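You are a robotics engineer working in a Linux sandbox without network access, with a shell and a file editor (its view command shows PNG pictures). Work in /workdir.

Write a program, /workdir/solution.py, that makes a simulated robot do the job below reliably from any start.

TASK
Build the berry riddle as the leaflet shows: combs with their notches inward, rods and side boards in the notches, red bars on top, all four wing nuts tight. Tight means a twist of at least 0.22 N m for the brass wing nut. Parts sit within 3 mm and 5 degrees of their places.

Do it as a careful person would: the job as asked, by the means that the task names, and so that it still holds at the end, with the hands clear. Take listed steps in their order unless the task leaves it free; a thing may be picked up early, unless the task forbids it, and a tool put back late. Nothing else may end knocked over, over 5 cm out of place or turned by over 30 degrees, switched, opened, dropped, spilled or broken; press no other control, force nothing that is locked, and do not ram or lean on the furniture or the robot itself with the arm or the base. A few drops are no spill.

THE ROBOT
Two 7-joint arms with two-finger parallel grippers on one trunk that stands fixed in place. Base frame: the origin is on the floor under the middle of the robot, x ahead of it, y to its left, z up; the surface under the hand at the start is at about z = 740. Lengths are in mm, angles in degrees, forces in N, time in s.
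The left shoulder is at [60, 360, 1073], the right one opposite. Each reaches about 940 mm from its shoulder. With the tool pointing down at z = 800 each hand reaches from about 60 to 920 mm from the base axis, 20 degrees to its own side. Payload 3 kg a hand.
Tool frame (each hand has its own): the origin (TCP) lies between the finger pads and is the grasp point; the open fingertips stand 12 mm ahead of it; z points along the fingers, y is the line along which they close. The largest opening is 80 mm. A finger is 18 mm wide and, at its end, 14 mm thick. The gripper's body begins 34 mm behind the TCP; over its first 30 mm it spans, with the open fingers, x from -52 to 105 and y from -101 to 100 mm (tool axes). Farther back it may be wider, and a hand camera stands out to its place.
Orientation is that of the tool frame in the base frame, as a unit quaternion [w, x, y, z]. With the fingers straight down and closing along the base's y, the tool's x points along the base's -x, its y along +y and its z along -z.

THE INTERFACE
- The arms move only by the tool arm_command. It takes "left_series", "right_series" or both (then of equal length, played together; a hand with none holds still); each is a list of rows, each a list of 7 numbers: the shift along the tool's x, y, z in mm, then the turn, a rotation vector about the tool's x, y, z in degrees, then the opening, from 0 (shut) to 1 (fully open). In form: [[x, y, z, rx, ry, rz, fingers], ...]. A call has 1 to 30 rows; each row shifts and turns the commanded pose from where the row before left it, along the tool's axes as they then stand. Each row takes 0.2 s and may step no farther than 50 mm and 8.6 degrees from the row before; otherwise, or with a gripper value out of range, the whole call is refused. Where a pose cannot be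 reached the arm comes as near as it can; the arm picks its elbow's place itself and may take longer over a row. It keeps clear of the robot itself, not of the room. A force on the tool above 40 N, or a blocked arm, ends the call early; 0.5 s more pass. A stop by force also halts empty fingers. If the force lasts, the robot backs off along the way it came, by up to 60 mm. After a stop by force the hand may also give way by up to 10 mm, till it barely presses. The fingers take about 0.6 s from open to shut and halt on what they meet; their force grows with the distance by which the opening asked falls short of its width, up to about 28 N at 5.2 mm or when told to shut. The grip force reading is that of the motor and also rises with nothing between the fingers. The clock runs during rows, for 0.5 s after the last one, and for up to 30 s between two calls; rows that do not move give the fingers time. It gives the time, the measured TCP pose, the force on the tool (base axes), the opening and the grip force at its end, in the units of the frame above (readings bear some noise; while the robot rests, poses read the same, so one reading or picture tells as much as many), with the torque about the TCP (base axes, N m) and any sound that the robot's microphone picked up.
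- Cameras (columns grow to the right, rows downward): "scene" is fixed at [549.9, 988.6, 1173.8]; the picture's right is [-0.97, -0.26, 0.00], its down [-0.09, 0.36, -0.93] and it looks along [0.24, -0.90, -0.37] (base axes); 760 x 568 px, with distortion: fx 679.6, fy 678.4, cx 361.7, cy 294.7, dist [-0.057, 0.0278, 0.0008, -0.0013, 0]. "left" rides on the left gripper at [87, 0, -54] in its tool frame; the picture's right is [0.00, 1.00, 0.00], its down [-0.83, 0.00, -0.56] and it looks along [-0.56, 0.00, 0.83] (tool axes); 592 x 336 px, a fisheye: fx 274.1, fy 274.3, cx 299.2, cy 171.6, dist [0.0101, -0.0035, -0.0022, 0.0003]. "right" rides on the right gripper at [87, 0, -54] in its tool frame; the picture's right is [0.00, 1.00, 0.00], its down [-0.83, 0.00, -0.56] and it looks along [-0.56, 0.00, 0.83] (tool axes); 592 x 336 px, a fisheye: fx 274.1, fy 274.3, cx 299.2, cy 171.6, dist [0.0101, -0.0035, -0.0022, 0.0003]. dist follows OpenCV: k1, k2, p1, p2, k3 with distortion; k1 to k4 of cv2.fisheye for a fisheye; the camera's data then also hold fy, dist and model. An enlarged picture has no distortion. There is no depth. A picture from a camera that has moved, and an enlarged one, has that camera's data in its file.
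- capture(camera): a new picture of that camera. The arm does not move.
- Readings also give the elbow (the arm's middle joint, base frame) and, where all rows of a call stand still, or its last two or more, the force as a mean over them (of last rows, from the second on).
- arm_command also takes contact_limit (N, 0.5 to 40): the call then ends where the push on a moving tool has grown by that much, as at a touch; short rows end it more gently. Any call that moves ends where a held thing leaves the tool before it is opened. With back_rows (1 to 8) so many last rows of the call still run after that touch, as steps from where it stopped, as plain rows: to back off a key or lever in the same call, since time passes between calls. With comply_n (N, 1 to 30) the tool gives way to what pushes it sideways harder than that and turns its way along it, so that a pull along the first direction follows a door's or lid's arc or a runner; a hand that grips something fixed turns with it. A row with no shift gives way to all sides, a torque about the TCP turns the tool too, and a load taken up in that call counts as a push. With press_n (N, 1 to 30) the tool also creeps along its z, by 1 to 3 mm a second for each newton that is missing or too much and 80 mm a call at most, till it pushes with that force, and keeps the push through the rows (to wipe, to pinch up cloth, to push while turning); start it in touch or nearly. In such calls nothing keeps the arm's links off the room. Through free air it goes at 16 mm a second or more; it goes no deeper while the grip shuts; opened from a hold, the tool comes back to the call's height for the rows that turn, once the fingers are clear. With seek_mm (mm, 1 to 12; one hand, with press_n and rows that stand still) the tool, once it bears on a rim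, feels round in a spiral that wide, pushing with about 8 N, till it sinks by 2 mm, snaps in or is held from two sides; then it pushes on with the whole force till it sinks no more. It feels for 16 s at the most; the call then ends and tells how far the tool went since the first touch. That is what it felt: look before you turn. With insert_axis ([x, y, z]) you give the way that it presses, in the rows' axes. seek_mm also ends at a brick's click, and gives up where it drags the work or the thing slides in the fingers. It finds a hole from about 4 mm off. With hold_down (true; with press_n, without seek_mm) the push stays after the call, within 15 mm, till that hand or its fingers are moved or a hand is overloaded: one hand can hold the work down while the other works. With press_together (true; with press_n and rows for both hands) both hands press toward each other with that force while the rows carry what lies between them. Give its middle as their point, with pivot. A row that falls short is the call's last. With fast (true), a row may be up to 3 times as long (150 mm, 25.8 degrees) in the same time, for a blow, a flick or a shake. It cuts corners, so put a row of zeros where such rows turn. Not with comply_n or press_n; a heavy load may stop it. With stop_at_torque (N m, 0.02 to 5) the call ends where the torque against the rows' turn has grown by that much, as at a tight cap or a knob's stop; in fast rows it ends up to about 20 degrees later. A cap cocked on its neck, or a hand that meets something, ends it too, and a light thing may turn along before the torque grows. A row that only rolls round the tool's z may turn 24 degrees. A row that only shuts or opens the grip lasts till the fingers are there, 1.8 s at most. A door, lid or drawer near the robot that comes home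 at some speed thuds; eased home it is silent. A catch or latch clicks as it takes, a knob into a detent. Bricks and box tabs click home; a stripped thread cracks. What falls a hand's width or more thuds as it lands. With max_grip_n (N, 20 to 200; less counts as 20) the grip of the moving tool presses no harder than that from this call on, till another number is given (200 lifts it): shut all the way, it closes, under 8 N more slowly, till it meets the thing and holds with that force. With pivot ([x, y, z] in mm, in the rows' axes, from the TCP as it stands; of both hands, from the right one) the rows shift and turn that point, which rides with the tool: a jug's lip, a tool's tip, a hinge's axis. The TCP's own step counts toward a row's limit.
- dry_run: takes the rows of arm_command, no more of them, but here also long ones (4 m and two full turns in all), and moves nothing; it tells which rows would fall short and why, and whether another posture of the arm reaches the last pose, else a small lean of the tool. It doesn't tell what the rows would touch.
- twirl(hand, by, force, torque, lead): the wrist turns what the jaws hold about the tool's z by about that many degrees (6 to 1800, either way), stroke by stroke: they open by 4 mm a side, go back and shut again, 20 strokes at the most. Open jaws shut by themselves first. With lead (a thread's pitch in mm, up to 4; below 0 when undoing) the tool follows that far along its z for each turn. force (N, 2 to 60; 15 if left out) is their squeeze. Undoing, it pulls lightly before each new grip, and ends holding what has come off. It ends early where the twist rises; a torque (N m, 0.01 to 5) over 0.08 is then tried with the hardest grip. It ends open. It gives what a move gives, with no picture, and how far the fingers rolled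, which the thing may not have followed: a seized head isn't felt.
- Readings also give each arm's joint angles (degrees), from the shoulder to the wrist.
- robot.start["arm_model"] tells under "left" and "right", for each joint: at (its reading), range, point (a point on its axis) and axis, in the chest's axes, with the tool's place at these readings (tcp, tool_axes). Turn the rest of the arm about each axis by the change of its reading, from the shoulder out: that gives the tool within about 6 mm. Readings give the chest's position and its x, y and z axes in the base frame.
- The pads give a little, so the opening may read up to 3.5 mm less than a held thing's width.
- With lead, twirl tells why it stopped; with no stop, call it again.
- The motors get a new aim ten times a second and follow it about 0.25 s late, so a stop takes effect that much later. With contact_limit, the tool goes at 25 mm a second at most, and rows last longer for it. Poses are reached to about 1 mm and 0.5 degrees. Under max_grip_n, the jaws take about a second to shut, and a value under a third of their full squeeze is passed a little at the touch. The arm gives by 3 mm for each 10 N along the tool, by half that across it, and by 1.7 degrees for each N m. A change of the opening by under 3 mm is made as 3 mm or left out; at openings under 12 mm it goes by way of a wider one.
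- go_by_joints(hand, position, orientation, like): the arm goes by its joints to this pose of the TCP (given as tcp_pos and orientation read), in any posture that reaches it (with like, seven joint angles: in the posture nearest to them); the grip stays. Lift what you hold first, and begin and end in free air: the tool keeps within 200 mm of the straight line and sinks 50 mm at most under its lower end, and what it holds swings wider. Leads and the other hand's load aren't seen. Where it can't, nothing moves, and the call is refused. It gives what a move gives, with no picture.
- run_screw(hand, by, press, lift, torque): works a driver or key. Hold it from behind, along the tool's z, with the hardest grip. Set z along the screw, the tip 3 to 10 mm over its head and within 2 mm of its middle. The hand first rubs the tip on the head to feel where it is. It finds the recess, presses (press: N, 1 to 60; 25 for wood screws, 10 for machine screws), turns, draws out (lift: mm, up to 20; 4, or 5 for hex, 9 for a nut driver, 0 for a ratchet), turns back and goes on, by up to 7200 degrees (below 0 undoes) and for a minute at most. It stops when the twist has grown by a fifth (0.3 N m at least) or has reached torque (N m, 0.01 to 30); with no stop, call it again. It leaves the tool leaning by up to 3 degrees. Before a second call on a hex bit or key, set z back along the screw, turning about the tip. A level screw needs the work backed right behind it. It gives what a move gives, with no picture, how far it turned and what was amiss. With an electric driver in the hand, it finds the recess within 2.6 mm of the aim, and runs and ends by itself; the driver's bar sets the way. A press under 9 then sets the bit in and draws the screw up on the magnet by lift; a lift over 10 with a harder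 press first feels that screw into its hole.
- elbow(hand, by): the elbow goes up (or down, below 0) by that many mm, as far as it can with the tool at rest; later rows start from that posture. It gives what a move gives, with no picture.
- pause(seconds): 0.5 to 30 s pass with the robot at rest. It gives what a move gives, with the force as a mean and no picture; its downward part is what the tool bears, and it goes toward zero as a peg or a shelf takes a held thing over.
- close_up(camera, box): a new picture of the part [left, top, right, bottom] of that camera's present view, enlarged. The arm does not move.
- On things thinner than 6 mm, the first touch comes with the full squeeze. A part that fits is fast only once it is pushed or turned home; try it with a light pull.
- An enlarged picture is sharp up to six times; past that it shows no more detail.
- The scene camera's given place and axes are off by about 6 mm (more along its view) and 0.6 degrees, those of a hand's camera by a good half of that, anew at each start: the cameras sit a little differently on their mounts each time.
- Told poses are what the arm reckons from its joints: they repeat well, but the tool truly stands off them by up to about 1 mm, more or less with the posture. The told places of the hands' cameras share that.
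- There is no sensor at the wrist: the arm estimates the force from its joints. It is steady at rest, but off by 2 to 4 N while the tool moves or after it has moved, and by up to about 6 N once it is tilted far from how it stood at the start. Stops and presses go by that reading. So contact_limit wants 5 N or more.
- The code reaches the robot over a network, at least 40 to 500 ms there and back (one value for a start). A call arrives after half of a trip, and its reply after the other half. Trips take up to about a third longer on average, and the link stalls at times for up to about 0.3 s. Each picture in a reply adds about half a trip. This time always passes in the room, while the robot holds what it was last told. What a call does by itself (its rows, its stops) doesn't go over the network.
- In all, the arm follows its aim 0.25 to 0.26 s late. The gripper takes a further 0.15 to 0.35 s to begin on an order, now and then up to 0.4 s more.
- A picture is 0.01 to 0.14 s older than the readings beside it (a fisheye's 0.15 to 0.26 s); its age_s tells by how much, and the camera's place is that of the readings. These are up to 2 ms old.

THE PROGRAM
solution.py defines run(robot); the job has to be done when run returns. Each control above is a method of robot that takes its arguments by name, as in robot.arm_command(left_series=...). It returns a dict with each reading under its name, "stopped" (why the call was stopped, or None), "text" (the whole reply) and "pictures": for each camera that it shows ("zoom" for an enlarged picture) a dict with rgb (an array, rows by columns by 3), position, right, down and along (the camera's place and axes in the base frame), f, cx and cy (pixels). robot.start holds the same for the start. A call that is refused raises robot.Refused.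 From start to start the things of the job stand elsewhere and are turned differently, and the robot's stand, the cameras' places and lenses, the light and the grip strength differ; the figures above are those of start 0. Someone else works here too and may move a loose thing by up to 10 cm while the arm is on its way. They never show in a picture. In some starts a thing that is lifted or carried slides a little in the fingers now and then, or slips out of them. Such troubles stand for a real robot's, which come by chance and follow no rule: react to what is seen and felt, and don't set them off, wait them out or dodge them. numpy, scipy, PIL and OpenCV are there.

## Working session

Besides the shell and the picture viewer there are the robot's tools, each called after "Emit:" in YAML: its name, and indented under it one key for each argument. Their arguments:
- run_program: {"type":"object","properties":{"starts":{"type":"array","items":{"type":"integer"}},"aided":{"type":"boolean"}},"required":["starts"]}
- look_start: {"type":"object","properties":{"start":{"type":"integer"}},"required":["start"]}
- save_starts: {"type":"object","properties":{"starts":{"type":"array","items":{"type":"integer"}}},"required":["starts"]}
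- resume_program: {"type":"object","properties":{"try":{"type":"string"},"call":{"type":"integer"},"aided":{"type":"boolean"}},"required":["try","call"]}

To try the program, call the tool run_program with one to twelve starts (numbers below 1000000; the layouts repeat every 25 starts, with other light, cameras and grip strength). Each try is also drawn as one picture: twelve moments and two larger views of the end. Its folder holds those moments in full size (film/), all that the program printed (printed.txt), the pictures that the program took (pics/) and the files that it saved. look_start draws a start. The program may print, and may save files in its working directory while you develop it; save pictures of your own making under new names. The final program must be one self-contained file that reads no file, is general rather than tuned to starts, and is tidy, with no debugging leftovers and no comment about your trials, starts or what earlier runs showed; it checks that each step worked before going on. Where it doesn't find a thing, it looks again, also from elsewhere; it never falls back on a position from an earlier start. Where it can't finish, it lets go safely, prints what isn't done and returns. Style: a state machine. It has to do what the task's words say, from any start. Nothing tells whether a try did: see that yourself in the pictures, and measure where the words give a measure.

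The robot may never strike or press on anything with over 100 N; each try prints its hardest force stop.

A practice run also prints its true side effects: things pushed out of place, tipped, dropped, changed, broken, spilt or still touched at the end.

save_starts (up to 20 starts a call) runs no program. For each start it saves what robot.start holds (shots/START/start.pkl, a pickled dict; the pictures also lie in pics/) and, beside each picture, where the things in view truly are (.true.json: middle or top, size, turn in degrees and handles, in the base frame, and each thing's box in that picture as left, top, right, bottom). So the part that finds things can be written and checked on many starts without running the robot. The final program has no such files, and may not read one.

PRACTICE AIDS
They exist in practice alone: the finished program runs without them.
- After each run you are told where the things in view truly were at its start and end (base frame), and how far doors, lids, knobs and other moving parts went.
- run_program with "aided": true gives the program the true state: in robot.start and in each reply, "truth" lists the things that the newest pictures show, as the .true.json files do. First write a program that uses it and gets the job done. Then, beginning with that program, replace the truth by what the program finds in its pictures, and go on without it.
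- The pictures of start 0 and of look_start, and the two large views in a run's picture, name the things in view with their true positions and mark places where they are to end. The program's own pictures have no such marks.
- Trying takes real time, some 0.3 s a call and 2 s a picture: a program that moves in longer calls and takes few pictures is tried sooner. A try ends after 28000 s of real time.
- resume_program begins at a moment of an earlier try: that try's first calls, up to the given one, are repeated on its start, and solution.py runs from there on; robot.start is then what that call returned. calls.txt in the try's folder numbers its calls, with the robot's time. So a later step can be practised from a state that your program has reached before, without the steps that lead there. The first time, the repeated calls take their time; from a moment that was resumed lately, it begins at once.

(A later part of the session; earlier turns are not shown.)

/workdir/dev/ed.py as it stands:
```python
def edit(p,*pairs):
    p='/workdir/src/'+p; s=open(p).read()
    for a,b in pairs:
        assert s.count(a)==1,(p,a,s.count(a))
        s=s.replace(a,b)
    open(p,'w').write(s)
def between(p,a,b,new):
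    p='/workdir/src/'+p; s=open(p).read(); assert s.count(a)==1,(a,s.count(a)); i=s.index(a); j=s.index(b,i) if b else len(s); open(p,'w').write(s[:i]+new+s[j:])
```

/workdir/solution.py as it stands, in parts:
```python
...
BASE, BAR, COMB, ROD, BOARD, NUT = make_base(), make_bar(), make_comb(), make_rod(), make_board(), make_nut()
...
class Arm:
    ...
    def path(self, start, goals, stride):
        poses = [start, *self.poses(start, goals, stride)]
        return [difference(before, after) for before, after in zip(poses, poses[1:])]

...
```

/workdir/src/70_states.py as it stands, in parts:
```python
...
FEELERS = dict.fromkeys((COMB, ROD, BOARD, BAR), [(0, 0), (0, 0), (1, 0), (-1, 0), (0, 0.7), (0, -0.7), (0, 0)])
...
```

View /tmp/a.png

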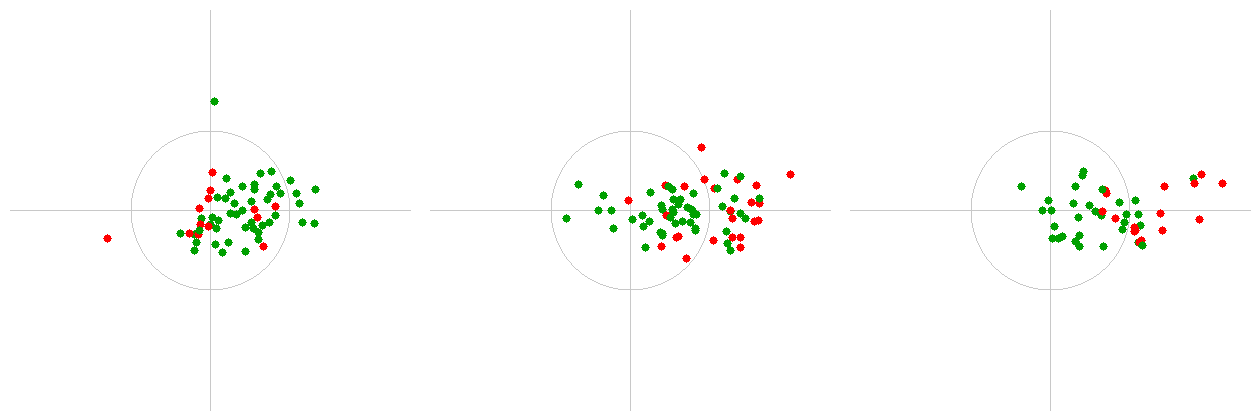

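```bash
cd /workdir && grep -n "FEELERS" -A14 src/70_states.py | head -80 && cat dev/build.sh && ls old
```

```text
35:FEELERS = dict.fromkeys((COMB, ROD, BOARD, BAR), [(0, 0), (0, 0), (1, 0), (-1, 0), (0, 0.7), (0, -0.7), (0, 0)])
36:FEELERS[NUT] = [(0.75, 0), (1.4, 0), (0, 0), (0.75, 0.8), (0.75, -0.8), (-0.8, 0), (2.1, 0),
37-                (-0.4, 0.9), (-0.4, -0.9), (-1.6, 0), (0.75, 1.6), (0.75, -1.6)]
38-
39-PLAIN_TIP, PITCH = 5.5, 1.0   # a nut slides so far on to its stud before the thread takes it
40-TURNING_Z = TABLE_Z + 95.2    # the fingers hold the hub all the way down, and stay clear of the bar
41-WING_GAP = 47.0               # the open fingers pass round the wings
42-TIGHT = 0.33                  # N m: the 0.22 that is asked, and half as much again
43-
44-
45-class Job:
46-    def __init__(self, robot):
47-        readings, corrections = dict(robot.start), {"left": np.eye(4), "right": np.eye(4)}
48-        self.refused = robot.Refused
49-        self.arms = [Arm(robot, name, readings, corrections) for name in corrections]
50-        self.arm = self.arms[0]   # the one over the table
--
507:        hover = raised(self.tool_for(self.seat_pose()), ENTRY[shape] + 3) @ shift(*FEELERS[shape][self.attempts])
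508-        arm.demand(arm.go(raised(hover, 3), hover, stride=8))
509-        arm.align(hover, *{BOARD: (0.35, 120), ROD: (0.6, 60)}.get(shape, (0.5, 0)))
510-        return State.ENTER
511-
512-    def lower(self, depth):
513-        """Lowers the carried part, and tells whether it went freely or was pushed up in the fingers."""
514-        arm, shape, before = self.arm, self.move.part.shape, self.held
515-        bottom = arm.aim[2, 3] - depth
516-        stopped = arm.sink(depth, 2, limit=6)
517-        if shape is NUT:
518-            stopped = arm.pose[2, 3] > bottom + 2.5
519-        self.demand_held(arm.look(self.held_points()))
520-        near_end = np.sign(before[0, 0]) * shape.boxes[:, 1, 0].max() * X
521-        ends = [near_end, -near_end] if shape in (COMB, BAR) else [near_end]   # a thin part's far end is not measured well
--
528:        if self.attempts == len(FEELERS[self.move.part.shape]):
529-            raise Setback(f"the {self.move.part.shape.name} does not go into its seat")
530-        return State.APPROACH if self.attempts % 3 == 1 else State.AIM
531-
532-    def set_outward(self, by):
533-        """Combs and bars are set outward within their play, which leaves room for the rods and boards."""
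534-        outward = unit((self.seat_pose()[:3, 3] - self.bench.base.pose[:3, 3]) * (X + Y))
535-        self.arm.demand(self.arm.go(shift(*outward * by) @ self.arm.aim, stride=1))
536-
537-    def enter(self):
538-        """Lowers the part a little way into its seat; a bar has to pass the ends of the boards as well."""
539-        move, arm, shape = self.move, self.arm, self.move.part.shape
540-        top = arm.aim
541-        entered = self.lower(3 + min({COMB: 11, BAR: 10, NUT: PLAIN_TIP - 0.5}.get(shape, 7), ENTRY[shape] - move.short))
542-        if entered and shape is BAR:
#!/bin/bash
# build.sh [extra files] : solution.py = src/* + extras
cd /workdir; cat src/*.py "$@" > solution.py; python3 -m py_compile solution.py && wc -l solution.py
solution_ctx10a.py
solution_ctx10b.py
src_ctx10a
src_ctx10b
src_ctx5
src_ctx7a
src_ctx8
src_ctx9a
```

```bash
cd /workdir && sed -n 25,44p src/70_states.py && python3 - <<'E'
import sys
sys.path.insert(0,'dev')
from ed import edit
edit('70_states.py',
("""FEELERS = dict.fromkeys((COMB, ROD, BOARD, BAR), [(0, 0), (0, 0), (1, 0), (-1, 0), (0, 0.7), (0, -0.7), (0, 0)])
FEELERS[NUT] = [(0.75, 0), (1.4, 0), (0, 0), (0.75, 0.8), (0.75, -0.8), (-0.8, 0), (2.1, 0),
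                (-0.4, 0.9), (-0.4, -0.9), (-1.6, 0), (0.75, 1.6), (0.75, -1.6)]
""",
"""FEELERS = dict.fromkeys((COMB, ROD, BOARD, BAR), [(0, 0), (0, 0), (1, 0), (-1, 0), (0, 0.7), (0, -0.7),
                                                  (1.4, -1), (1.4, 1), (-1.4, 1), (-1.4, -1), (0, 0)])
FEELERS[NUT] = [(0.4, 0), (-0.3, 0), (1.1, 0), (0.4, 0.8), (0.4, -0.8), (-1, 0), (1.8, 0),
                (-0.6, 0.9), (-0.6, -0.9), (-1.7, 0), (0.4, 1.6), (0.4, -1.6)]
"""))
E
dev/build.sh && cp solution.py old/solution_ctx11.py && cp -r src old/src_ctx11 && cat /tmp/j.py /tmp/k.py
```

```text
MOST_SETBACKS, MOST_PARKINGS = 30, 30
GOOD_FIT = 0.5

# How far a part may lie from where it is thought to be: along its x, y, z and about them.
ON_TABLE = {BASE: [8, 8, 1, 0.2, 0.2, 2], COMB: [8, 5, 1, 0.3, 0.3, 2], BAR: [8, 5, 1, 0.3, 0.3, 2],
            BOARD: [14, 5, 1, 0.5, 0.3, 2], ROD: [16, 5, 5, 0, 2, 2], NUT: [5, 5, 1, 1, 1, 20]}
# The same for a carried part, in the tool's axes.
IN_HAND = {COMB: [8, 1, 5, 1, 5, 0.5], BAR: [8, 1, 5, 1, 5, 0.5], BOARD: [8, 0.6, 5, 1, 5, 0.4],
           ROD: [8, 0.6, 5, 0, 5, 0.4], NUT: [2.5, 0.6, 3, 2, 10, 25]}
# Where the aim goes at each further attempt at a seat, along the tool's x and y.
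FEELERS = dict.fromkeys((COMB, ROD, BOARD, BAR), [(0, 0), (0, 0), (1, 0), (-1, 0), (0, 0.7), (0, -0.7), (0, 0)])
FEELERS[NUT] = [(0.75, 0), (1.4, 0), (0, 0), (0.75, 0.8), (0.75, -0.8), (-0.8, 0), (2.1, 0),
                (-0.4, 0.9), (-0.4, -0.9), (-1.6, 0), (0.75, 1.6), (0.75, -1.6)]

PLAIN_TIP, PITCH = 5.5, 1.0   # a nut slides so far on to its stud before the thread takes it
TURNING_Z = TABLE_Z + 95.2    # the fingers hold the hub all the way down, and stay clear of the bar
WING_GAP = 47.0               # the open fingers pass round the wings
TIGHT = 0.33                  # N m: the 0.22 that is asked, and half as much again


2414 solution.py
from lib import *
import time
rng=np.random.default_rng(1); res=collections.defaultdict(list)
def refit(views,shape,before,reach,others):
    near = locate(views, shape, before, reach, others)
    far = locate(views, shape, before, np.multiply(reach, 3), others) if near.support < 0.7 else near
    f=far if far.support > near.support + 0.25 else near
    return f,slide_along(views,shape,f,others)
for run in sys.argv[1:]:
    V=views(run); prev=None
    for n,v in V.items():
        if v.state!='PICK' or v.held is not None or not v.fits or v.part=='nut': continue
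        shape,pose=v.fits[-1]; close=v.tool[2,3]<850
        others=[(SH[s].boxes,p) for s,p in v.parts if not (SH[s] is shape and distance(p,pose)<9)]
        reach=np.array(ON_TABLE[shape])/(2 if close else 1)
        for off in (0,) if close else (0,rng.uniform(20,100)*rng.choice([-1,1])):
            a,b=refit([v],shape,pose@shift(off),reach,others); ea,eb=(abs(difference(pose,f.pose)[0]) for f in (a,b))
            res[shape.name,'close' if close else 'high',bool(off)].append((ea>5 and a.support>.5,eb>5 and b.support>.5))
            if eb>5 and b.support>.5: print(run,n,shape.name,round(off),'s',round(a.support,2),round(b.support,2),'err',round(ea),round(eb))
        for k in('lab','rgb','colours'): v.__dict__.pop(k,None)
for k,r in sorted(res.items()): print(k,len(r),np.sum(r,0))
from lib import *
import lib,textwrap
new=Shape.outline
src=open('/workdir/src/20_shapes.py').read(); i=src.index('    def outline'); j=src.index('\n\n',i)
exec(textwrap.dedent(src[i:j]).replace("keep = (a * b < 0) | self.creases & (np.maximum(a, b) > 0.08)","keep = np.maximum(a, b) > 0.08 if self.creases else a * b < 0")); old=outline
if __name__=='__main__':
  sa=lib.slide_along
  def sa2(views,shape,found,others):
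    r=sa(views,shape,found,others)
    if shape is BOARD or r is not found: print('   ',shape.name,round(found.support,2),found.points,p6(found.pose),'->',round(r.support,2),r.points,p6(r.pose))
    return r
  lib.slide_along=sa2
  for run in ('040_start144','040_start145'):
    V=views(run); vs=[V[n] for n in range(11,15)]
    for o in (old,new):
        Shape.outline=o; print(run,o is new)
        f=Survey(vs).find({BOARD:2,ROD:7,COMB:2,BAR:2},[Part(BASE,vs[0].parts[0][1])])
  V=views('040_start143'); j=job_at('040_start143',388,'SURVEY'); vs=[V[125],V[126]]
  j=job_at('040_start143',382,'CHECK'); j.refit_riddle(vs)
  for o in (old,new):
    Shape.outline=o; B=j.bench
    for s in B.seats:
        if s.shape is BOARD and s.part:
            place,others=B.place_of(s,s.part.pose),B.solids(s.part)
            h=refine(vs,BOARD,s.part.pose,place,[1, 0.7, 0.05, 0.2, 0.02, 0.3],others); fr=fit(vs,BOARD,raised(place,7),[4,2,7,2,3,1],others=others)
            print(p6(place),round(h.support,2),h.points,difference(place,h.pose),round(fr.support,2),fr.points,difference(place,fr.pose))
```

```bash
cd /workdir && grep -n "def slide_along" -A40 src/*.py | head -90
```

```text
src/40_survey.py:112:def slide_along(views, shape, found, others):
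src/40_survey.py-113-    """A long part fits fairly well a good way off along its length, so a middling fit is tried against other places there."""
src/40_survey.py-114-    best = found
src/40_survey.py-115-    for step in (28, -28, 56, -56, 84, -84) if shape is not NUT and 0.4 < found.support < 0.9 else []:
src/40_survey.py-116-        other = locate(views, shape, found.pose @ shift(step), [16, 3, 0, 0, 0, 1], others)
src/40_survey.py-117-        if other.support > max(best.support, found.support + 0.08) and other.points > 0.95 * found.points:
src/40_survey.py-118-            best = other
src/40_survey.py-119-    return best
src/40_survey.py-120-
src/40_survey.py-121-
src/40_survey.py-122-def reconsider(views, shape, found, others):
src/40_survey.py-123-    """Where the fit of a part is doubtful, it may lie on another of its faces, or a rod on top of others."""
src/40_survey.py-124-    found = slide_along(views, shape, found, others)
src/40_survey.py-125-    best, guesses, reach = found, [], SEARCH_REACH[shape]
src/40_survey.py-126-    if shape in TOPPLED:
src/40_survey.py-127-        middle = found.pose @ shift(*shape.spine[10])
src/40_survey.py-128-        guesses = [shape.lying(middle @ spin(z=way), roll) for roll in (0, *TOPPLED[shape]) for way in (0, 180)]
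src/40_survey.py-129-    elif shape is ROD and len(views) > 1:
src/40_survey.py-130-        guesses, reach = [raised(found.pose, 20)], [14, 18, 12, 0, 3, 2]
src/40_survey.py-131-    for guess in guesses if 0.2 < found.support < 0.8 else []:
src/40_survey.py-132-        other = locate(views, shape, guess, reach, others)
src/40_survey.py-133-        if other.support > max(best.support, found.support + 0.1) and other.points > found.points / 2:
src/40_survey.py-134-            best = other
src/40_survey.py-135-    return best
src/40_survey.py-136-
src/40_survey.py-137-
src/40_survey.py-138-def from_above(view, image, height=0.0):
src/40_survey.py-139-    """An image of the view, laid on the grid at a height over the table."""
src/40_survey.py-140-    pixels, depth = view.project(GRID.reshape(-1, 3) + height * Z)
src/40_survey.py-141-    pixels[depth < 20] = -9
src/40_survey.py-142-    return cv2.remap(image.astype(np.float32), pixels.reshape(*GRID.shape[:2], 2).astype(np.float32), None, cv2.INTER_LINEAR)
src/40_survey.py-143-
src/40_survey.py-144-
src/40_survey.py-145-def cover(view, solids, margin):
src/40_survey.py-146-    """The pixels that these solids cover."""
src/40_survey.py-147-    mask = np.zeros(view.rgb.shape[:2], np.uint8)
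src/40_survey.py-148-    for boxes, pose in solids:
src/40_survey.py-149-        for block in boxes:
src/40_survey.py-150-            pixels, depth = view.project(apply(pose, corners(block + [[-margin], [margin]])))
src/40_survey.py-151-            if depth.min() > 5:
src/40_survey.py-152-                cv2.fillConvexPoly(mask, cv2.convexHull(np.clip(pixels, -9999, 9999).round().astype(np.int32)), 1)
```

Emit:
run_program:
  starts: [147,148,149,150,151,152,153,154,155,156,157,158]

```text
start 147: the program ran to its end; ended at 1551 s after 763 calls; force stops 0; side effects: none; picture: runs/041_start147/film.png
truly, at the start (base frame, mm): riddle base middle [840.0, 28.0, 785.0], turned -91.0 degrees; birch rod middle [813.0, 478.0, 746.0], turned -12.0 degrees; birch rod middle [770.0, 388.0, 758.0], turned 0.0 degrees; birch rod middle [770.0, 347.0, 758.0], turned 0.0 degrees; birch rod middle [770.0, 304.0, 758.0], turned 0.0 degrees; birch rod middle [770.0, 263.0, 758.0], turned 0.0 degrees; birch rod middle [770.0, 222.0, 758.0], turned 0.0 degrees; birch rod middle [770.0, 183.0, 758.0], turned 0.0 degrees; notched comb middle [823.0, -173.0, 750.0], turned -95.0 degrees; side board middle [602.0, -112.0, 759.0], turned -93.0 degrees; clamp bar middle [798.0, -310.0, 753.0], turned -90.0 degrees; notched comb middle [818.0, -260.0, 750.0], turned 88.0 degrees; side board middle [677.0, -52.0, 759.0], turned -84.0 degrees; clamp bar middle [863.0, -376.0, 753.0], turned -104.0 degrees; brass wing nut middle [663.0, -232.0, 750.0], turned -5.0 degrees; brass wing nut middle [628.0, -278.0, 750.0], turned 8.0 degrees
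truly, at the end (base frame, mm): riddle base middle [682.0, 4.0, 785.0], turned -90.0 degrees; birch rod middle [732.0, 3.0, 786.0], turned -90.0 degrees; birch rod middle [698.0, 4.0, 786.0], turned -90.0 degrees; birch rod middle [664.0, 4.0, 786.0], turned -90.0 degrees; birch rod middle [630.0, 4.0, 786.0], turned -90.0 degrees; birch rod middle [715.0, 3.0, 786.0], turned -90.0 degrees; birch rod middle [681.0, 3.0, 786.0], turned -90.0 degrees; birch rod middle [647.0, 3.0, 786.0], turned -90.0 degrees; notched comb middle [681.0, -115.0, 782.0], turned -90.0 degrees; side board middle [615.0, 4.0, 799.0], turned -90.0 degrees; clamp bar middle [682.0, 123.0, 805.0], turned -91.0 degrees; notched comb middle [682.0, 123.0, 782.0], turned 90.0 degrees; side board middle [747.0, 3.0, 799.0], turned -90.0 degrees; clamp bar middle [681.0, -115.0, 805.0], turned -90.0 degrees; brass wing nut middle [766.0, 121.0, 828.0], turned -125.0 degrees; brass wing nut middle [598.0, -114.0, 828.0], turned -10.0 degrees
A nut is tight, at 0.74 N m.
A nut is tight, at 0.46 N m.
A nut is tight, at 0.54 N m.
A nut is tight, at 0.56 N m.

start 148: the program ran to its end; ended at 1524 s after 735 calls; force stops 0; side effects: none; picture: runs/041_start148/film.png
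truly, at the start (base frame, mm): riddle base middle [801.0, -6.0, 785.0], turned -91.0 degrees; birch rod middle [784.0, 479.0, 746.0], turned -2.0 degrees; birch rod middle [770.0, 388.0, 758.0], turned 0.0 degrees; birch rod middle [770.0, 347.0, 758.0], turned 0.0 degrees; birch rod middle [770.0, 304.0, 758.0], turned 0.0 degrees; birch rod middle [770.0, 263.0, 758.0], turned 0.0 degrees; birch rod middle [770.0, 222.0, 758.0], turned 0.0 degrees; birch rod middle [770.0, 183.0, 758.0], turned 0.0 degrees; notched comb middle [811.0, -191.0, 750.0], turned -94.0 degrees; side board middle [651.0, -58.0, 759.0], turned -91.0 degrees; clamp bar middle [878.0, -301.0, 753.0], turned -94.0 degrees; notched comb middle [796.0, -245.0, 750.0], turned 91.0 degrees; side board middle [678.0, -22.0, 759.0], turned -90.0 degrees; clamp bar middle [863.0, -366.0, 753.0], turned -89.0 degrees; brass wing nut middle [646.0, -221.0, 750.0], turned -24.0 degrees; brass wing nut middle [722.0, -318.0, 750.0], turned -14.0 degrees
truly, at the end (base frame, mm): riddle base middle [678.0, -3.0, 785.0], turned -90.0 degrees; birch rod middle [728.0, -3.0, 786.0], turned -90.0 degrees; birch rod middle [694.0, -3.0, 786.0], turned -90.0 degrees; birch rod middle [660.0, -3.0, 786.0], turned -90.0 degrees; birch rod middle [626.0, -3.0, 786.0], turned -90.0 degrees; birch rod middle [711.0, -3.0, 786.0], turned -90.0 degrees; birch rod middle [677.0, -4.0, 786.0], turned 90.0 degrees; birch rod middle [643.0, -3.0, 786.0], turned -90.0 degrees; notched comb middle [677.0, -122.0, 782.0], turned -90.0 degrees; side board middle [743.0, -3.0, 799.0], turned -90.0 degrees; clamp bar middle [677.0, 116.0, 805.0], turned -90.0 degrees; notched comb middle [677.0, 116.0, 782.0], turned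 90.0 degrees; side board middle [611.0, -2.0, 799.0], turned -90.0 degrees; clamp bar middle [678.0, -122.0, 805.0], turned -90.0 degrees; brass wing nut middle [761.0, 115.0, 828.0], turned -159.0 degrees; brass wing nut middle [760.0, -121.0, 828.0], turned -45.0 degrees
A nut is tight, at 0.44 N m.
A nut is tight, at 0.43 N m.
A nut is tight, at 0.39 N m.
A nut is tight, at 0.39 N m.

start 149: the program ran to its end; ended at 1448 s after 785 calls; force stops 0; side effects: none; picture: runs/041_start149/film.png
truly, at the start (base frame, mm): riddle base middle [842.0, -17.0, 785.0], turned -89.0 degrees; birch rod middle [802.0, 481.0, 746.0], turned -11.0 degrees; birch rod middle [770.0, 388.0, 758.0], turned 0.0 degrees; birch rod middle [770.0, 347.0, 758.0], turned 0.0 degrees; birch rod middle [770.0, 304.0, 758.0], turned 0.0 degrees; birch rod middle [785.0, 263.0, 758.0], turned 0.0 degrees; birch rod middle [770.0, 222.0, 758.0], turned 0.0 degrees; birch rod middle [770.0, 183.0, 758.0], turned 0.0 degrees; notched comb middle [808.0, -181.0, 750.0], turned -91.0 degrees; side board middle [636.0, 16.0, 759.0], turned -84.0 degrees; clamp bar middle [886.0, -296.0, 753.0], turned -81.0 degrees; notched comb middle [833.0, -236.0, 750.0], turned 89.0 degrees; side board middle [699.0, -29.0, 759.0], turned -97.0 degrees; clamp bar middle [817.0, -397.0, 753.0], turned -69.0 degrees; brass wing nut middle [628.0, -204.0, 750.0], turned -8.0 degrees; brass wing nut middle [632.0, -159.0, 750.0], turned 18.0 degrees
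truly, at the end (base frame, mm): riddle base middle [680.0, -2.0, 785.0], turned -91.0 degrees; birch rod middle [731.0, -3.0, 786.0], turned -91.0 degrees; birch rod middle [697.0, -2.0, 786.0], turned -91.0 degrees; birch rod middle [663.0, -1.0, 786.0], turned -91.0 degrees; birch rod middle [629.0, -1.0, 786.0], turned -91.0 degrees; birch rod middle [714.0, -2.0, 786.0], turned -91.0 degrees; birch rod middle [680.0, -2.0, 786.0], turned -91.0 degrees; birch rod middle [646.0, -2.0, 786.0], turned -91.0 degrees; notched comb middle [678.0, -120.0, 782.0], turned -91.0 degrees; side board middle [746.0, -2.0, 799.0], turned -91.0 degrees; clamp bar middle [681.0, 117.0, 805.0], turned -91.0 degrees; notched comb middle [682.0, 117.0, 782.0], turned 89.0 degrees; side board middle [614.0, -1.0, 799.0], turned -91.0 degrees; clamp bar middle [678.0, -121.0, 805.0], turned -91.0 degrees; brass wing nut middle [765.0, 115.0, 828.0], turned -166.0 degrees; brass wing nut middle [599.0, 117.0, 828.0], turned 41.0 degrees
A nut is tight, at 0.70 N m.
A nut is tight, at 0.56 N m.
A nut is tight, at 0.45 N m.
A nut is tight, at 0.57 N m.

start 150: the program ran to its end; ended at 1557 s after 767 calls; force stops 0; side effects: none; picture: runs/041_start150/film.png
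truly, at the start (base frame, mm): riddle base middle [838.0, -4.0, 785.0], turned -72.0 degrees; birch rod middle [825.0, 480.0, 746.0], turned -19.0 degrees; birch rod middle [770.0, 388.0, 758.0], turned 0.0 degrees; birch rod middle [770.0, 347.0, 758.0], turned 0.0 degrees; birch rod middle [770.0, 304.0, 758.0], turned 0.0 degrees; birch rod middle [770.0, 263.0, 758.0], turned 0.0 degrees; birch rod middle [770.0, 222.0, 758.0], turned 0.0 degrees; birch rod middle [770.0, 183.0, 758.0], turned 0.0 degrees; notched comb middle [800.0, -193.0, 750.0], turned -86.0 degrees; side board middle [631.0, 22.0, 759.0], turned -79.0 degrees; clamp bar middle [815.0, -286.0, 753.0], turned -90.0 degrees; notched comb middle [820.0, -241.0, 750.0], turned 90.0 degrees; side board middle [678.0, -30.0, 759.0], turned -90.0 degrees; clamp bar middle [878.0, -379.0, 753.0], turned -55.0 degrees; brass wing nut middle [609.0, -181.0, 750.0], turned -18.0 degrees; brass wing nut middle [659.0, -246.0, 750.0], turned -3.0 degrees
truly, at the end (base frame, mm): riddle base middle [679.0, -3.0, 785.0], turned -90.0 degrees; birch rod middle [729.0, -4.0, 786.0], turned -91.0 degrees; birch rod middle [695.0, -3.0, 786.0], turned -91.0 degrees; birch rod middle [661.0, -3.0, 786.0], turned -90.0 degrees; birch rod middle [627.0, -3.0, 786.0], turned -91.0 degrees; birch rod middle [712.0, -4.0, 786.0], turned -91.0 degrees; birch rod middle [644.0, -4.0, 786.0], turned 89.0 degrees; birch rod middle [678.0, -3.0, 786.0], turned 90.0 degrees; notched comb middle [677.0, -122.0, 782.0], turned -90.0 degrees; side board middle [744.0, -3.0, 799.0], turned -91.0 degrees; clamp bar middle [678.0, -122.0, 805.0], turned -90.0 degrees; notched comb middle [680.0, 116.0, 782.0], turned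 90.0 degrees; side board middle [612.0, -3.0, 799.0], turned -90.0 degrees; clamp bar middle [680.0, 115.0, 805.0], turned -91.0 degrees; brass wing nut middle [763.0, 114.0, 828.0], turned -10.0 degrees; brass wing nut middle [761.0, -122.0, 828.0], turned -53.0 degrees
PICK: the nut is not where it was
AIM: the right hand was stopped: it did not get where it was sent
A nut is tight, at 0.71 N m.
A nut is tight, at 0.64 N m.
A nut is tight, at 0.42 N m.
A nut is tight, at 0.62 N m.

start 151: the program ran to its end; ended at 1706 s after 783 calls; force stops 0; side effects: none; picture: runs/041_start151/film.png
truly, at the start (base frame, mm): riddle base middle [831.0, 17.0, 785.0], turned -97.0 degrees; birch rod middle [763.0, 466.0, 746.0], turned -3.0 degrees; birch rod middle [778.0, 388.0, 758.0], turned 0.0 degrees; birch rod middle [770.0, 347.0, 758.0], turned 0.0 degrees; birch rod middle [770.0, 304.0, 758.0], turned 0.0 degrees; birch rod middle [770.0, 263.0, 758.0], turned 0.0 degrees; birch rod middle [770.0, 222.0, 758.0], turned 0.0 degrees; birch rod middle [770.0, 183.0, 758.0], turned 0.0 degrees; notched comb middle [806.0, -191.0, 750.0], turned -90.0 degrees; side board middle [614.0, -93.0, 759.0], turned -90.0 degrees; clamp bar middle [814.0, -298.0, 753.0], turned -88.0 degrees; notched comb middle [818.0, -247.0, 750.0], turned 88.0 degrees; side board middle [666.0, -36.0, 759.0], turned -79.0 degrees; clamp bar middle [875.0, -398.0, 753.0], turned -69.0 degrees; brass wing nut middle [654.0, -222.0, 750.0], turned 1.0 degrees; brass wing nut middle [655.0, -266.0, 750.0], turned 0.0 degrees
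truly, at the end (base frame, mm): riddle base middle [682.0, 1.0, 785.0], turned -90.0 degrees; birch rod middle [732.0, 1.0, 786.0], turned -90.0 degrees; birch rod middle [698.0, 1.0, 786.0], turned -90.0 degrees; birch rod middle [664.0, 1.0, 786.0], turned -90.0 degrees; birch rod middle [630.0, 1.0, 786.0], turned -90.0 degrees; birch rod middle [715.0, 0.0, 786.0], turned -90.0 degrees; birch rod middle [682.0, 0.0, 786.0], turned -90.0 degrees; birch rod middle [648.0, 1.0, 786.0], turned -90.0 degrees; notched comb middle [682.0, -118.0, 782.0], turned -90.0 degrees; side board middle [747.0, 1.0, 799.0], turned -90.0 degrees; clamp bar middle [683.0, -118.0, 805.0], turned -90.0 degrees; notched comb middle [681.0, 120.0, 782.0], turned 90.0 degrees; side board middle [616.0, 1.0, 799.0], turned -90.0 degrees; clamp bar middle [682.0, 120.0, 805.0], turned -90.0 degrees; brass wing nut middle [765.0, 119.0, 828.0], turned -170.0 degrees; brass wing nut middle [765.0, -117.0, 828.0], turned -43.0 degrees
PICK: the nut is not where it was
A nut is tight, at 0.46 N m.
A nut is tight, at 0.53 N m.
A nut is tight, at 0.64 N m.
A nut is tight, at 0.50 N m.

start 152: the program ran to its end; ended at 1619 s after 762 calls; force stops 0; side effects: none; picture: runs/041_start152/film.png
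truly, at the start (base frame, mm): riddle base middle [854.0, -14.0, 785.0], turned -81.0 degrees; birch rod middle [770.0, 429.0, 758.0], turned 0.0 degrees; birch rod middle [770.0, 388.0, 758.0], turned 0.0 degrees; birch rod middle [770.0, 347.0, 758.0], turned 0.0 degrees; birch rod middle [770.0, 304.0, 758.0], turned 0.0 degrees; birch rod middle [770.0, 263.0, 758.0], turned 0.0 degrees; birch rod middle [770.0, 222.0, 758.0], turned 0.0 degrees; birch rod middle [770.0, 183.0, 758.0], turned 0.0 degrees; notched comb middle [811.0, -201.0, 750.0], turned -90.0 degrees; side board middle [635.0, -56.0, 759.0], turned -98.0 degrees; clamp bar middle [812.0, -296.0, 753.0], turned -89.0 degrees; notched comb middle [813.0, -244.0, 750.0], turned 92.0 degrees; side board middle [687.0, -2.0, 759.0], turned -87.0 degrees; clamp bar middle [855.0, -398.0, 753.0], turned -68.0 degrees; brass wing nut middle [667.0, -227.0, 750.0], turned -4.0 degrees; brass wing nut middle [659.0, -282.0, 750.0], turned -6.0 degrees
truly, at the end (base frame, mm): riddle base middle [681.0, -6.0, 785.0], turned -90.0 degrees; birch rod middle [731.0, -7.0, 786.0], turned -91.0 degrees; birch rod middle [697.0, -7.0, 786.0], turned -91.0 degrees; birch rod middle [663.0, -6.0, 786.0], turned -91.0 degrees; birch rod middle [629.0, -6.0, 786.0], turned -91.0 degrees; birch rod middle [714.0, -7.0, 786.0], turned -91.0 degrees; birch rod middle [680.0, -7.0, 786.0], turned -91.0 degrees; birch rod middle [646.0, -7.0, 786.0], turned -91.0 degrees; notched comb middle [679.0, -126.0, 782.0], turned -90.0 degrees; side board middle [746.0, -7.0, 799.0], turned -91.0 degrees; clamp bar middle [681.0, -126.0, 805.0], turned -90.0 degrees; notched comb middle [682.0, 112.0, 782.0], turned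 90.0 degrees; side board middle [614.0, -6.0, 799.0], turned -91.0 degrees; clamp bar middle [682.0, 112.0, 805.0], turned -90.0 degrees; brass wing nut middle [765.0, 111.0, 828.0], turned -174.0 degrees; brass wing nut middle [599.0, 112.0, 828.0], turned -15.0 degrees
PICK: the part has slipped out of the left hand
A nut is tight, at 0.36 N m.
A nut is tight, at 0.56 N m.
A nut is tight, at 0.67 N m.
A nut is tight, at 0.45 N m.

start 153: the program ran to its end; ended at 1497 s after 841 calls; force stops 0; side effects: none; picture: runs/041_start153/film.png
truly, at the start (base frame, mm): riddle base middle [868.0, 9.0, 785.0], turned -96.0 degrees; birch rod middle [752.0, 464.0, 746.0], turned 8.0 degrees; birch rod middle [770.0, 388.0, 758.0], turned 0.0 degrees; birch rod middle [770.0, 347.0, 758.0], turned 0.0 degrees; birch rod middle [770.0, 304.0, 758.0], turned 0.0 degrees; birch rod middle [776.0, 264.0, 758.0], turned 0.0 degrees; birch rod middle [770.0, 222.0, 758.0], turned 0.0 degrees; birch rod middle [770.0, 183.0, 758.0], turned 0.0 degrees; notched comb middle [844.0, -183.0, 750.0], turned -89.0 degrees; side board middle [612.0, -29.0, 759.0], turned -96.0 degrees; clamp bar middle [890.0, -309.0, 753.0], turned -88.0 degrees; notched comb middle [844.0, -233.0, 750.0], turned 87.0 degrees; side board middle [673.0, 1.0, 759.0], turned -78.0 degrees; clamp bar middle [828.0, -395.0, 753.0], turned -83.0 degrees; brass wing nut middle [683.0, -174.0, 750.0], turned 15.0 degrees; brass wing nut middle [652.0, -262.0, 750.0], turned 23.0 degrees
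truly, at the end (base frame, mm): riddle base middle [679.0, 1.0, 785.0], turned -89.0 degrees; birch rod middle [729.0, 2.0, 786.0], turned -89.0 degrees; birch rod middle [695.0, 1.0, 786.0], turned -89.0 degrees; birch rod middle [661.0, 1.0, 786.0], turned -89.0 degrees; birch rod middle [627.0, 0.0, 786.0], turned -89.0 degrees; birch rod middle [712.0, 1.0, 786.0], turned -89.0 degrees; birch rod middle [644.0, 0.0, 786.0], turned 91.0 degrees; birch rod middle [678.0, 1.0, 786.0], turned 91.0 degrees; notched comb middle [680.0, -119.0, 782.0], turned -89.0 degrees; side board middle [744.0, 1.0, 799.0], turned -89.0 degrees; clamp bar middle [677.0, 119.0, 805.0], turned -89.0 degrees; notched comb middle [676.0, 120.0, 782.0], turned 91.0 degrees; side board middle [612.0, -1.0, 799.0], turned -89.0 degrees; clamp bar middle [681.0, -119.0, 805.0], turned -89.0 degrees; brass wing nut middle [761.0, 119.0, 828.0], turned 43.0 degrees; brass wing nut middle [597.0, -118.0, 828.0], turned -20.0 degrees
A nut is tight, at 0.44 N m.
A nut is tight, at 0.54 N m.
A nut is tight, at 0.51 N m.
A nut is tight, at 0.64 N m.

start 154: the program ran to its end; ended at 1541 s after 841 calls; force stops 0; side effects: none; picture: runs/041_start154/film.png
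truly, at the start (base frame, mm): riddle base middle [838.0, -14.0, 785.0], turned -89.0 degrees; birch rod middle [770.0, 429.0, 758.0], turned 0.0 degrees; birch rod middle [770.0, 388.0, 758.0], turned 0.0 degrees; birch rod middle [770.0, 347.0, 758.0], turned 0.0 degrees; birch rod middle [770.0, 304.0, 758.0], turned 0.0 degrees; birch rod middle [770.0, 263.0, 758.0], turned 0.0 degrees; birch rod middle [770.0, 222.0, 758.0], turned 0.0 degrees; birch rod middle [770.0, 183.0, 758.0], turned 0.0 degrees; notched comb middle [839.0, -190.0, 750.0], turned -84.0 degrees; side board middle [614.0, -60.0, 759.0], turned -81.0 degrees; clamp bar middle [795.0, -299.0, 753.0], turned -97.0 degrees; notched comb middle [820.0, -241.0, 750.0], turned 90.0 degrees; side board middle [683.0, 20.0, 759.0], turned -99.0 degrees; clamp bar middle [941.0, -378.0, 753.0], turned -103.0 degrees; brass wing nut middle [705.0, -193.0, 750.0], turned -23.0 degrees; brass wing nut middle [627.0, -267.0, 750.0], turned 19.0 degrees
truly, at the end (base frame, mm): riddle base middle [680.0, 1.0, 785.0], turned -90.0 degrees; birch rod middle [732.0, -1.0, 786.0], turned -91.0 degrees; birch rod middle [697.0, 1.0, 786.0], turned -90.0 degrees; birch rod middle [664.0, 1.0, 786.0], turned -91.0 degrees; birch rod middle [630.0, 2.0, 786.0], turned -90.0 degrees; birch rod middle [715.0, 0.0, 786.0], turned -90.0 degrees; birch rod middle [680.0, 0.0, 786.0], turned -91.0 degrees; birch rod middle [646.0, 1.0, 786.0], turned -91.0 degrees; notched comb middle [680.0, -118.0, 782.0], turned -91.0 degrees; side board middle [614.0, 1.0, 799.0], turned -91.0 degrees; clamp bar middle [680.0, -118.0, 805.0], turned -90.0 degrees; notched comb middle [682.0, 119.0, 782.0], turned 90.0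 degrees; side board middle [747.0, -1.0, 799.0], turned -90.0 degrees; clamp bar middle [682.0, 119.0, 805.0], turned -90.0 degrees; brass wing nut middle [764.0, 118.0, 828.0], turned 116.0 degrees; brass wing nut middle [596.0, -117.0, 828.0], turned -13.0 degrees
PARK: the part has slipped out of the right hand
PICK: the part has slipped out of the left hand
A nut is tight, at 0.71 N m.
A nut is tight, at 0.44 N m.
A nut is tight, at 0.65 N m.
A nut is tight, at 0.47 N m.

start 155: the program ran to its end; ended at 1386 s after 745 calls; force stops 0; side effects: none; picture: runs/041_start155/film.png
truly, at the start (base frame, mm): riddle base middle [854.0, -3.0, 785.0], turned -101.0 degrees; birch rod middle [757.0, 474.0, 746.0], turned 13.0 degrees; birch rod middle [770.0, 388.0, 758.0], turned 0.0 degrees; birch rod middle [770.0, 347.0, 758.0], turned 0.0 degrees; birch rod middle [763.0, 306.0, 758.0], turned 0.0 degrees; birch rod middle [770.0, 263.0, 758.0], turned 0.0 degrees; birch rod middle [770.0, 222.0, 758.0], turned 0.0 degrees; birch rod middle [770.0, 183.0, 758.0], turned 0.0 degrees; notched comb middle [818.0, -188.0, 750.0], turned -92.0 degrees; side board middle [623.0, -46.0, 759.0], turned -98.0 degrees; clamp bar middle [846.0, -292.0, 753.0], turned -85.0 degrees; notched comb middle [833.0, -239.0, 750.0], turned 92.0 degrees; side board middle [680.0, 13.0, 759.0], turned -90.0 degrees; clamp bar middle [834.0, -364.0, 753.0], turned -98.0 degrees; brass wing nut middle [628.0, -226.0, 750.0], turned 18.0 degrees; brass wing nut middle [634.0, -276.0, 750.0], turned -2.0 degrees
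truly, at the end (base frame, mm): riddle base middle [679.0, 1.0, 785.0], turned -90.0 degrees; birch rod middle [662.0, 2.0, 786.0], turned -90.0 degrees; birch rod middle [730.0, 2.0, 786.0], turned -90.0 degrees; birch rod middle [696.0, 1.0, 786.0], turned -90.0 degrees; birch rod middle [628.0, 2.0, 786.0], turned -90.0 degrees; birch rod middle [713.0, 1.0, 786.0], turned -90.0 degrees; birch rod middle [679.0, 2.0, 786.0], turned 90.0 degrees; birch rod middle [645.0, 2.0, 786.0], turned 90.0 degrees; notched comb middle [679.0, -118.0, 782.0], turned -90.0 degrees; side board middle [745.0, 1.0, 799.0], turned -90.0 degrees; clamp bar middle [678.0, 120.0, 805.0], turned -90.0 degrees; notched comb middle [678.0, 120.0, 782.0], turned 90.0 degrees; side board middle [613.0, 2.0, 799.0], turned -90.0 degrees; clamp bar middle [679.0, -118.0, 805.0], turned -90.0 degrees; brass wing nut middle [762.0, 119.0, 828.0], turned 175.0 degrees; brass wing nut middle [596.0, 119.0, 828.0], turned -12.0 degrees
A nut is tight, at 0.55 N m.
A nut is tight, at 0.51 N m.
A nut is tight, at 0.58 N m.
A nut is tight, at 0.52 N m.

start 156: the program ran to its end; ended at 1503 s after 803 calls; force stops 0; side effects: none; picture: runs/041_start156/film.png
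truly, at the start (base frame, mm): riddle base middle [854.0, -8.0, 785.0], turned -91.0 degrees; birch rod middle [798.0, 481.0, 746.0], turned -5.0 degrees; birch rod middle [770.0, 388.0, 758.0], turned 0.0 degrees; birch rod middle [770.0, 347.0, 758.0], turned 0.0 degrees; birch rod middle [770.0, 304.0, 758.0], turned 0.0 degrees; birch rod middle [770.0, 263.0, 758.0], turned 0.0 degrees; birch rod middle [770.0, 222.0, 758.0], turned 0.0 degrees; birch rod middle [770.0, 183.0, 758.0], turned 0.0 degrees; notched comb middle [839.0, -194.0, 750.0], turned -90.0 degrees; side board middle [707.0, -60.0, 759.0], turned -90.0 degrees; clamp bar middle [808.0, -306.0, 753.0], turned -95.0 degrees; notched comb middle [852.0, -245.0, 750.0], turned 91.0 degrees; side board middle [633.0, 19.0, 759.0], turned -86.0 degrees; clamp bar middle [889.0, -396.0, 753.0], turned -72.0 degrees; brass wing nut middle [642.0, -221.0, 750.0], turned 23.0 degrees; brass wing nut middle [705.0, -211.0, 750.0], turned 9.0 degrees
truly, at the end (base frame, mm): riddle base middle [682.0, -4.0, 785.0], turned -91.0 degrees; birch rod middle [734.0, -6.0, 786.0], turned -91.0 degrees; birch rod middle [700.0, -5.0, 786.0], turned -91.0 degrees; birch rod middle [666.0, -4.0, 786.0], turned -91.0 degrees; birch rod middle [632.0, -3.0, 786.0], turned -91.0 degrees; birch rod middle [717.0, -5.0, 786.0], turned -91.0 degrees; birch rod middle [683.0, -5.0, 786.0], turned -91.0 degrees; birch rod middle [649.0, -4.0, 786.0], turned -91.0 degrees; notched comb middle [681.0, -123.0, 782.0], turned -91.0 degrees; side board middle [749.0, -6.0, 799.0], turned -91.0 degrees; clamp bar middle [681.0, -123.0, 805.0], turned -91.0 degrees; notched comb middle [685.0, 115.0, 782.0], turned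 89.0 degrees; side board middle [617.0, -3.0, 799.0], turned -91.0 degrees; clamp bar middle [685.0, 114.0, 805.0], turned -91.0 degrees; brass wing nut middle [763.0, -124.0, 828.0], turned -70.0 degrees; brass wing nut middle [767.0, 112.0, 828.0], turned -164.0 degrees
PICK: the part has slipped out of the left hand
PICK: the right hand was stopped: stopped in row 7 (right hand): the force on the tool changed by as much as was asked; the commanded pose now lies on the row's line, as far along as the tool got
A nut is tight, at 0.43 N m.
A nut is tight, at 0.68 N m.
A nut is tight, at 0.60 N m.
A nut is tight, at 0.51 N m.

start 157: the program ran to its end; ended at 1642 s after 783 calls; force stops 0; side effects: none; picture: runs/041_start157/film.png
truly, at the start (base frame, mm): riddle base middle [846.0, -14.0, 785.0], turned -87.0 degrees; birch rod middle [773.0, 470.0, 746.0], turned 6.0 degrees; birch rod middle [770.0, 388.0, 758.0], turned 0.0 degrees; birch rod middle [770.0, 347.0, 758.0], turned 0.0 degrees; birch rod middle [770.0, 304.0, 758.0], turned 0.0 degrees; birch rod middle [781.0, 264.0, 758.0], turned 0.0 degrees; birch rod middle [770.0, 222.0, 758.0], turned 0.0 degrees; birch rod middle [770.0, 183.0, 758.0], turned 0.0 degrees; notched comb middle [814.0, -201.0, 750.0], turned -90.0 degrees; side board middle [607.0, -27.0, 759.0], turned -84.0 degrees; clamp bar middle [854.0, -302.0, 753.0], turned -89.0 degrees; notched comb middle [813.0, -255.0, 750.0], turned 91.0 degrees; side board middle [708.0, -32.0, 759.0], turned -92.0 degrees; clamp bar middle [845.0, -371.0, 753.0], turned -93.0 degrees; brass wing nut middle [678.0, -208.0, 750.0], turned -8.0 degrees; brass wing nut middle [673.0, -273.0, 750.0], turned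 22.0 degrees
truly, at the end (base frame, mm): riddle base middle [680.0, 0.0, 785.0], turned -91.0 degrees; birch rod middle [731.0, 0.0, 786.0], turned -91.0 degrees; birch rod middle [697.0, 0.0, 786.0], turned -91.0 degrees; birch rod middle [663.0, 0.0, 786.0], turned -91.0 degrees; birch rod middle [629.0, 1.0, 786.0], turned -91.0 degrees; birch rod middle [714.0, 0.0, 786.0], turned -91.0 degrees; birch rod middle [680.0, -1.0, 786.0], turned -91.0 degrees; birch rod middle [646.0, -1.0, 786.0], turned -91.0 degrees; notched comb middle [678.0, -119.0, 782.0], turned -91.0 degrees; side board middle [614.0, 1.0, 799.0], turned -91.0 degrees; clamp bar middle [681.0, 119.0, 805.0], turned -91.0 degrees; notched comb middle [682.0, 119.0, 782.0], turned 89.0 degrees; side board middle [746.0, -1.0, 799.0], turned -91.0 degrees; clamp bar middle [679.0, -119.0, 805.0], turned -91.0 degrees; brass wing nut middle [764.0, 117.0, 828.0], turned 19.0 degrees; brass wing nut middle [598.0, 119.0, 828.0], turned 17.0 degrees
PICK: the bar is not where it was
A nut is tight, at 0.54 N m.
A nut is tight, at 0.46 N m.
A nut is tight, at 0.39 N m.
A nut is tight, at 0.37 N m.

start 158: the program ran to its end; ended at 1437 s after 756 calls; force stops 0; side effects: none; picture: runs/041_start158/film.png
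truly, at the start (base frame, mm): riddle base middle [834.0, -7.0, 785.0], turned -83.0 degrees; birch rod middle [772.0, 466.0, 746.0], turned -7.0 degrees; birch rod middle [770.0, 388.0, 758.0], turned 0.0 degrees; birch rod middle [770.0, 347.0, 758.0], turned 0.0 degrees; birch rod middle [770.0, 304.0, 758.0], turned 0.0 degrees; birch rod middle [781.0, 263.0, 758.0], turned 0.0 degrees; birch rod middle [770.0, 222.0, 758.0], turned 0.0 degrees; birch rod middle [770.0, 183.0, 758.0], turned 0.0 degrees; notched comb middle [836.0, -191.0, 750.0], turned -93.0 degrees; side board middle [618.0, -33.0, 759.0], turned -97.0 degrees; clamp bar middle [812.0, -283.0, 753.0], turned -89.0 degrees; notched comb middle [820.0, -241.0, 750.0], turned 90.0 degrees; side board middle [680.0, -38.0, 759.0], turned -94.0 degrees; clamp bar middle [889.0, -335.0, 753.0], turned -86.0 degrees; brass wing nut middle [686.0, -196.0, 750.0], turned 32.0 degrees; brass wing nut middle [655.0, -272.0, 750.0], turned 19.0 degrees
truly, at the end (base frame, mm): riddle base middle [680.0, -2.0, 785.0], turned -91.0 degrees; birch rod middle [730.0, -3.0, 786.0], turned -90.0 degrees; birch rod middle [697.0, -3.0, 786.0], turned -90.0 degrees; birch rod middle [662.0, -3.0, 786.0], turned -90.0 degrees; birch rod middle [629.0, -2.0, 786.0], turned -90.0 degrees; birch rod middle [713.0, -3.0, 786.0], turned -90.0 degrees; birch rod middle [680.0, -3.0, 786.0], turned -90.0 degrees; birch rod middle [646.0, -3.0, 786.0], turned -91.0 degrees; notched comb middle [679.0, -121.0, 782.0], turned -91.0 degrees; side board middle [614.0, -1.0, 799.0], turned -90.0 degrees; clamp bar middle [678.0, -121.0, 805.0], turned -90.0 degrees; notched comb middle [680.0, 116.0, 782.0], turned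 89.0 degrees; side board middle [745.0, -3.0, 799.0], turned -90.0 degrees; clamp bar middle [680.0, 117.0, 805.0], turned -91.0 degrees; brass wing nut middle [598.0, 117.0, 828.0], turned 52.0 degrees; brass wing nut middle [762.0, -121.0, 828.0], turned -25.0 degrees
A nut is tight, at 0.61 N m.
A nut is tight, at 0.57 N m.
A nut is tight, at 0.49 N m.
A nut is tight, at 0.36 N m.
```

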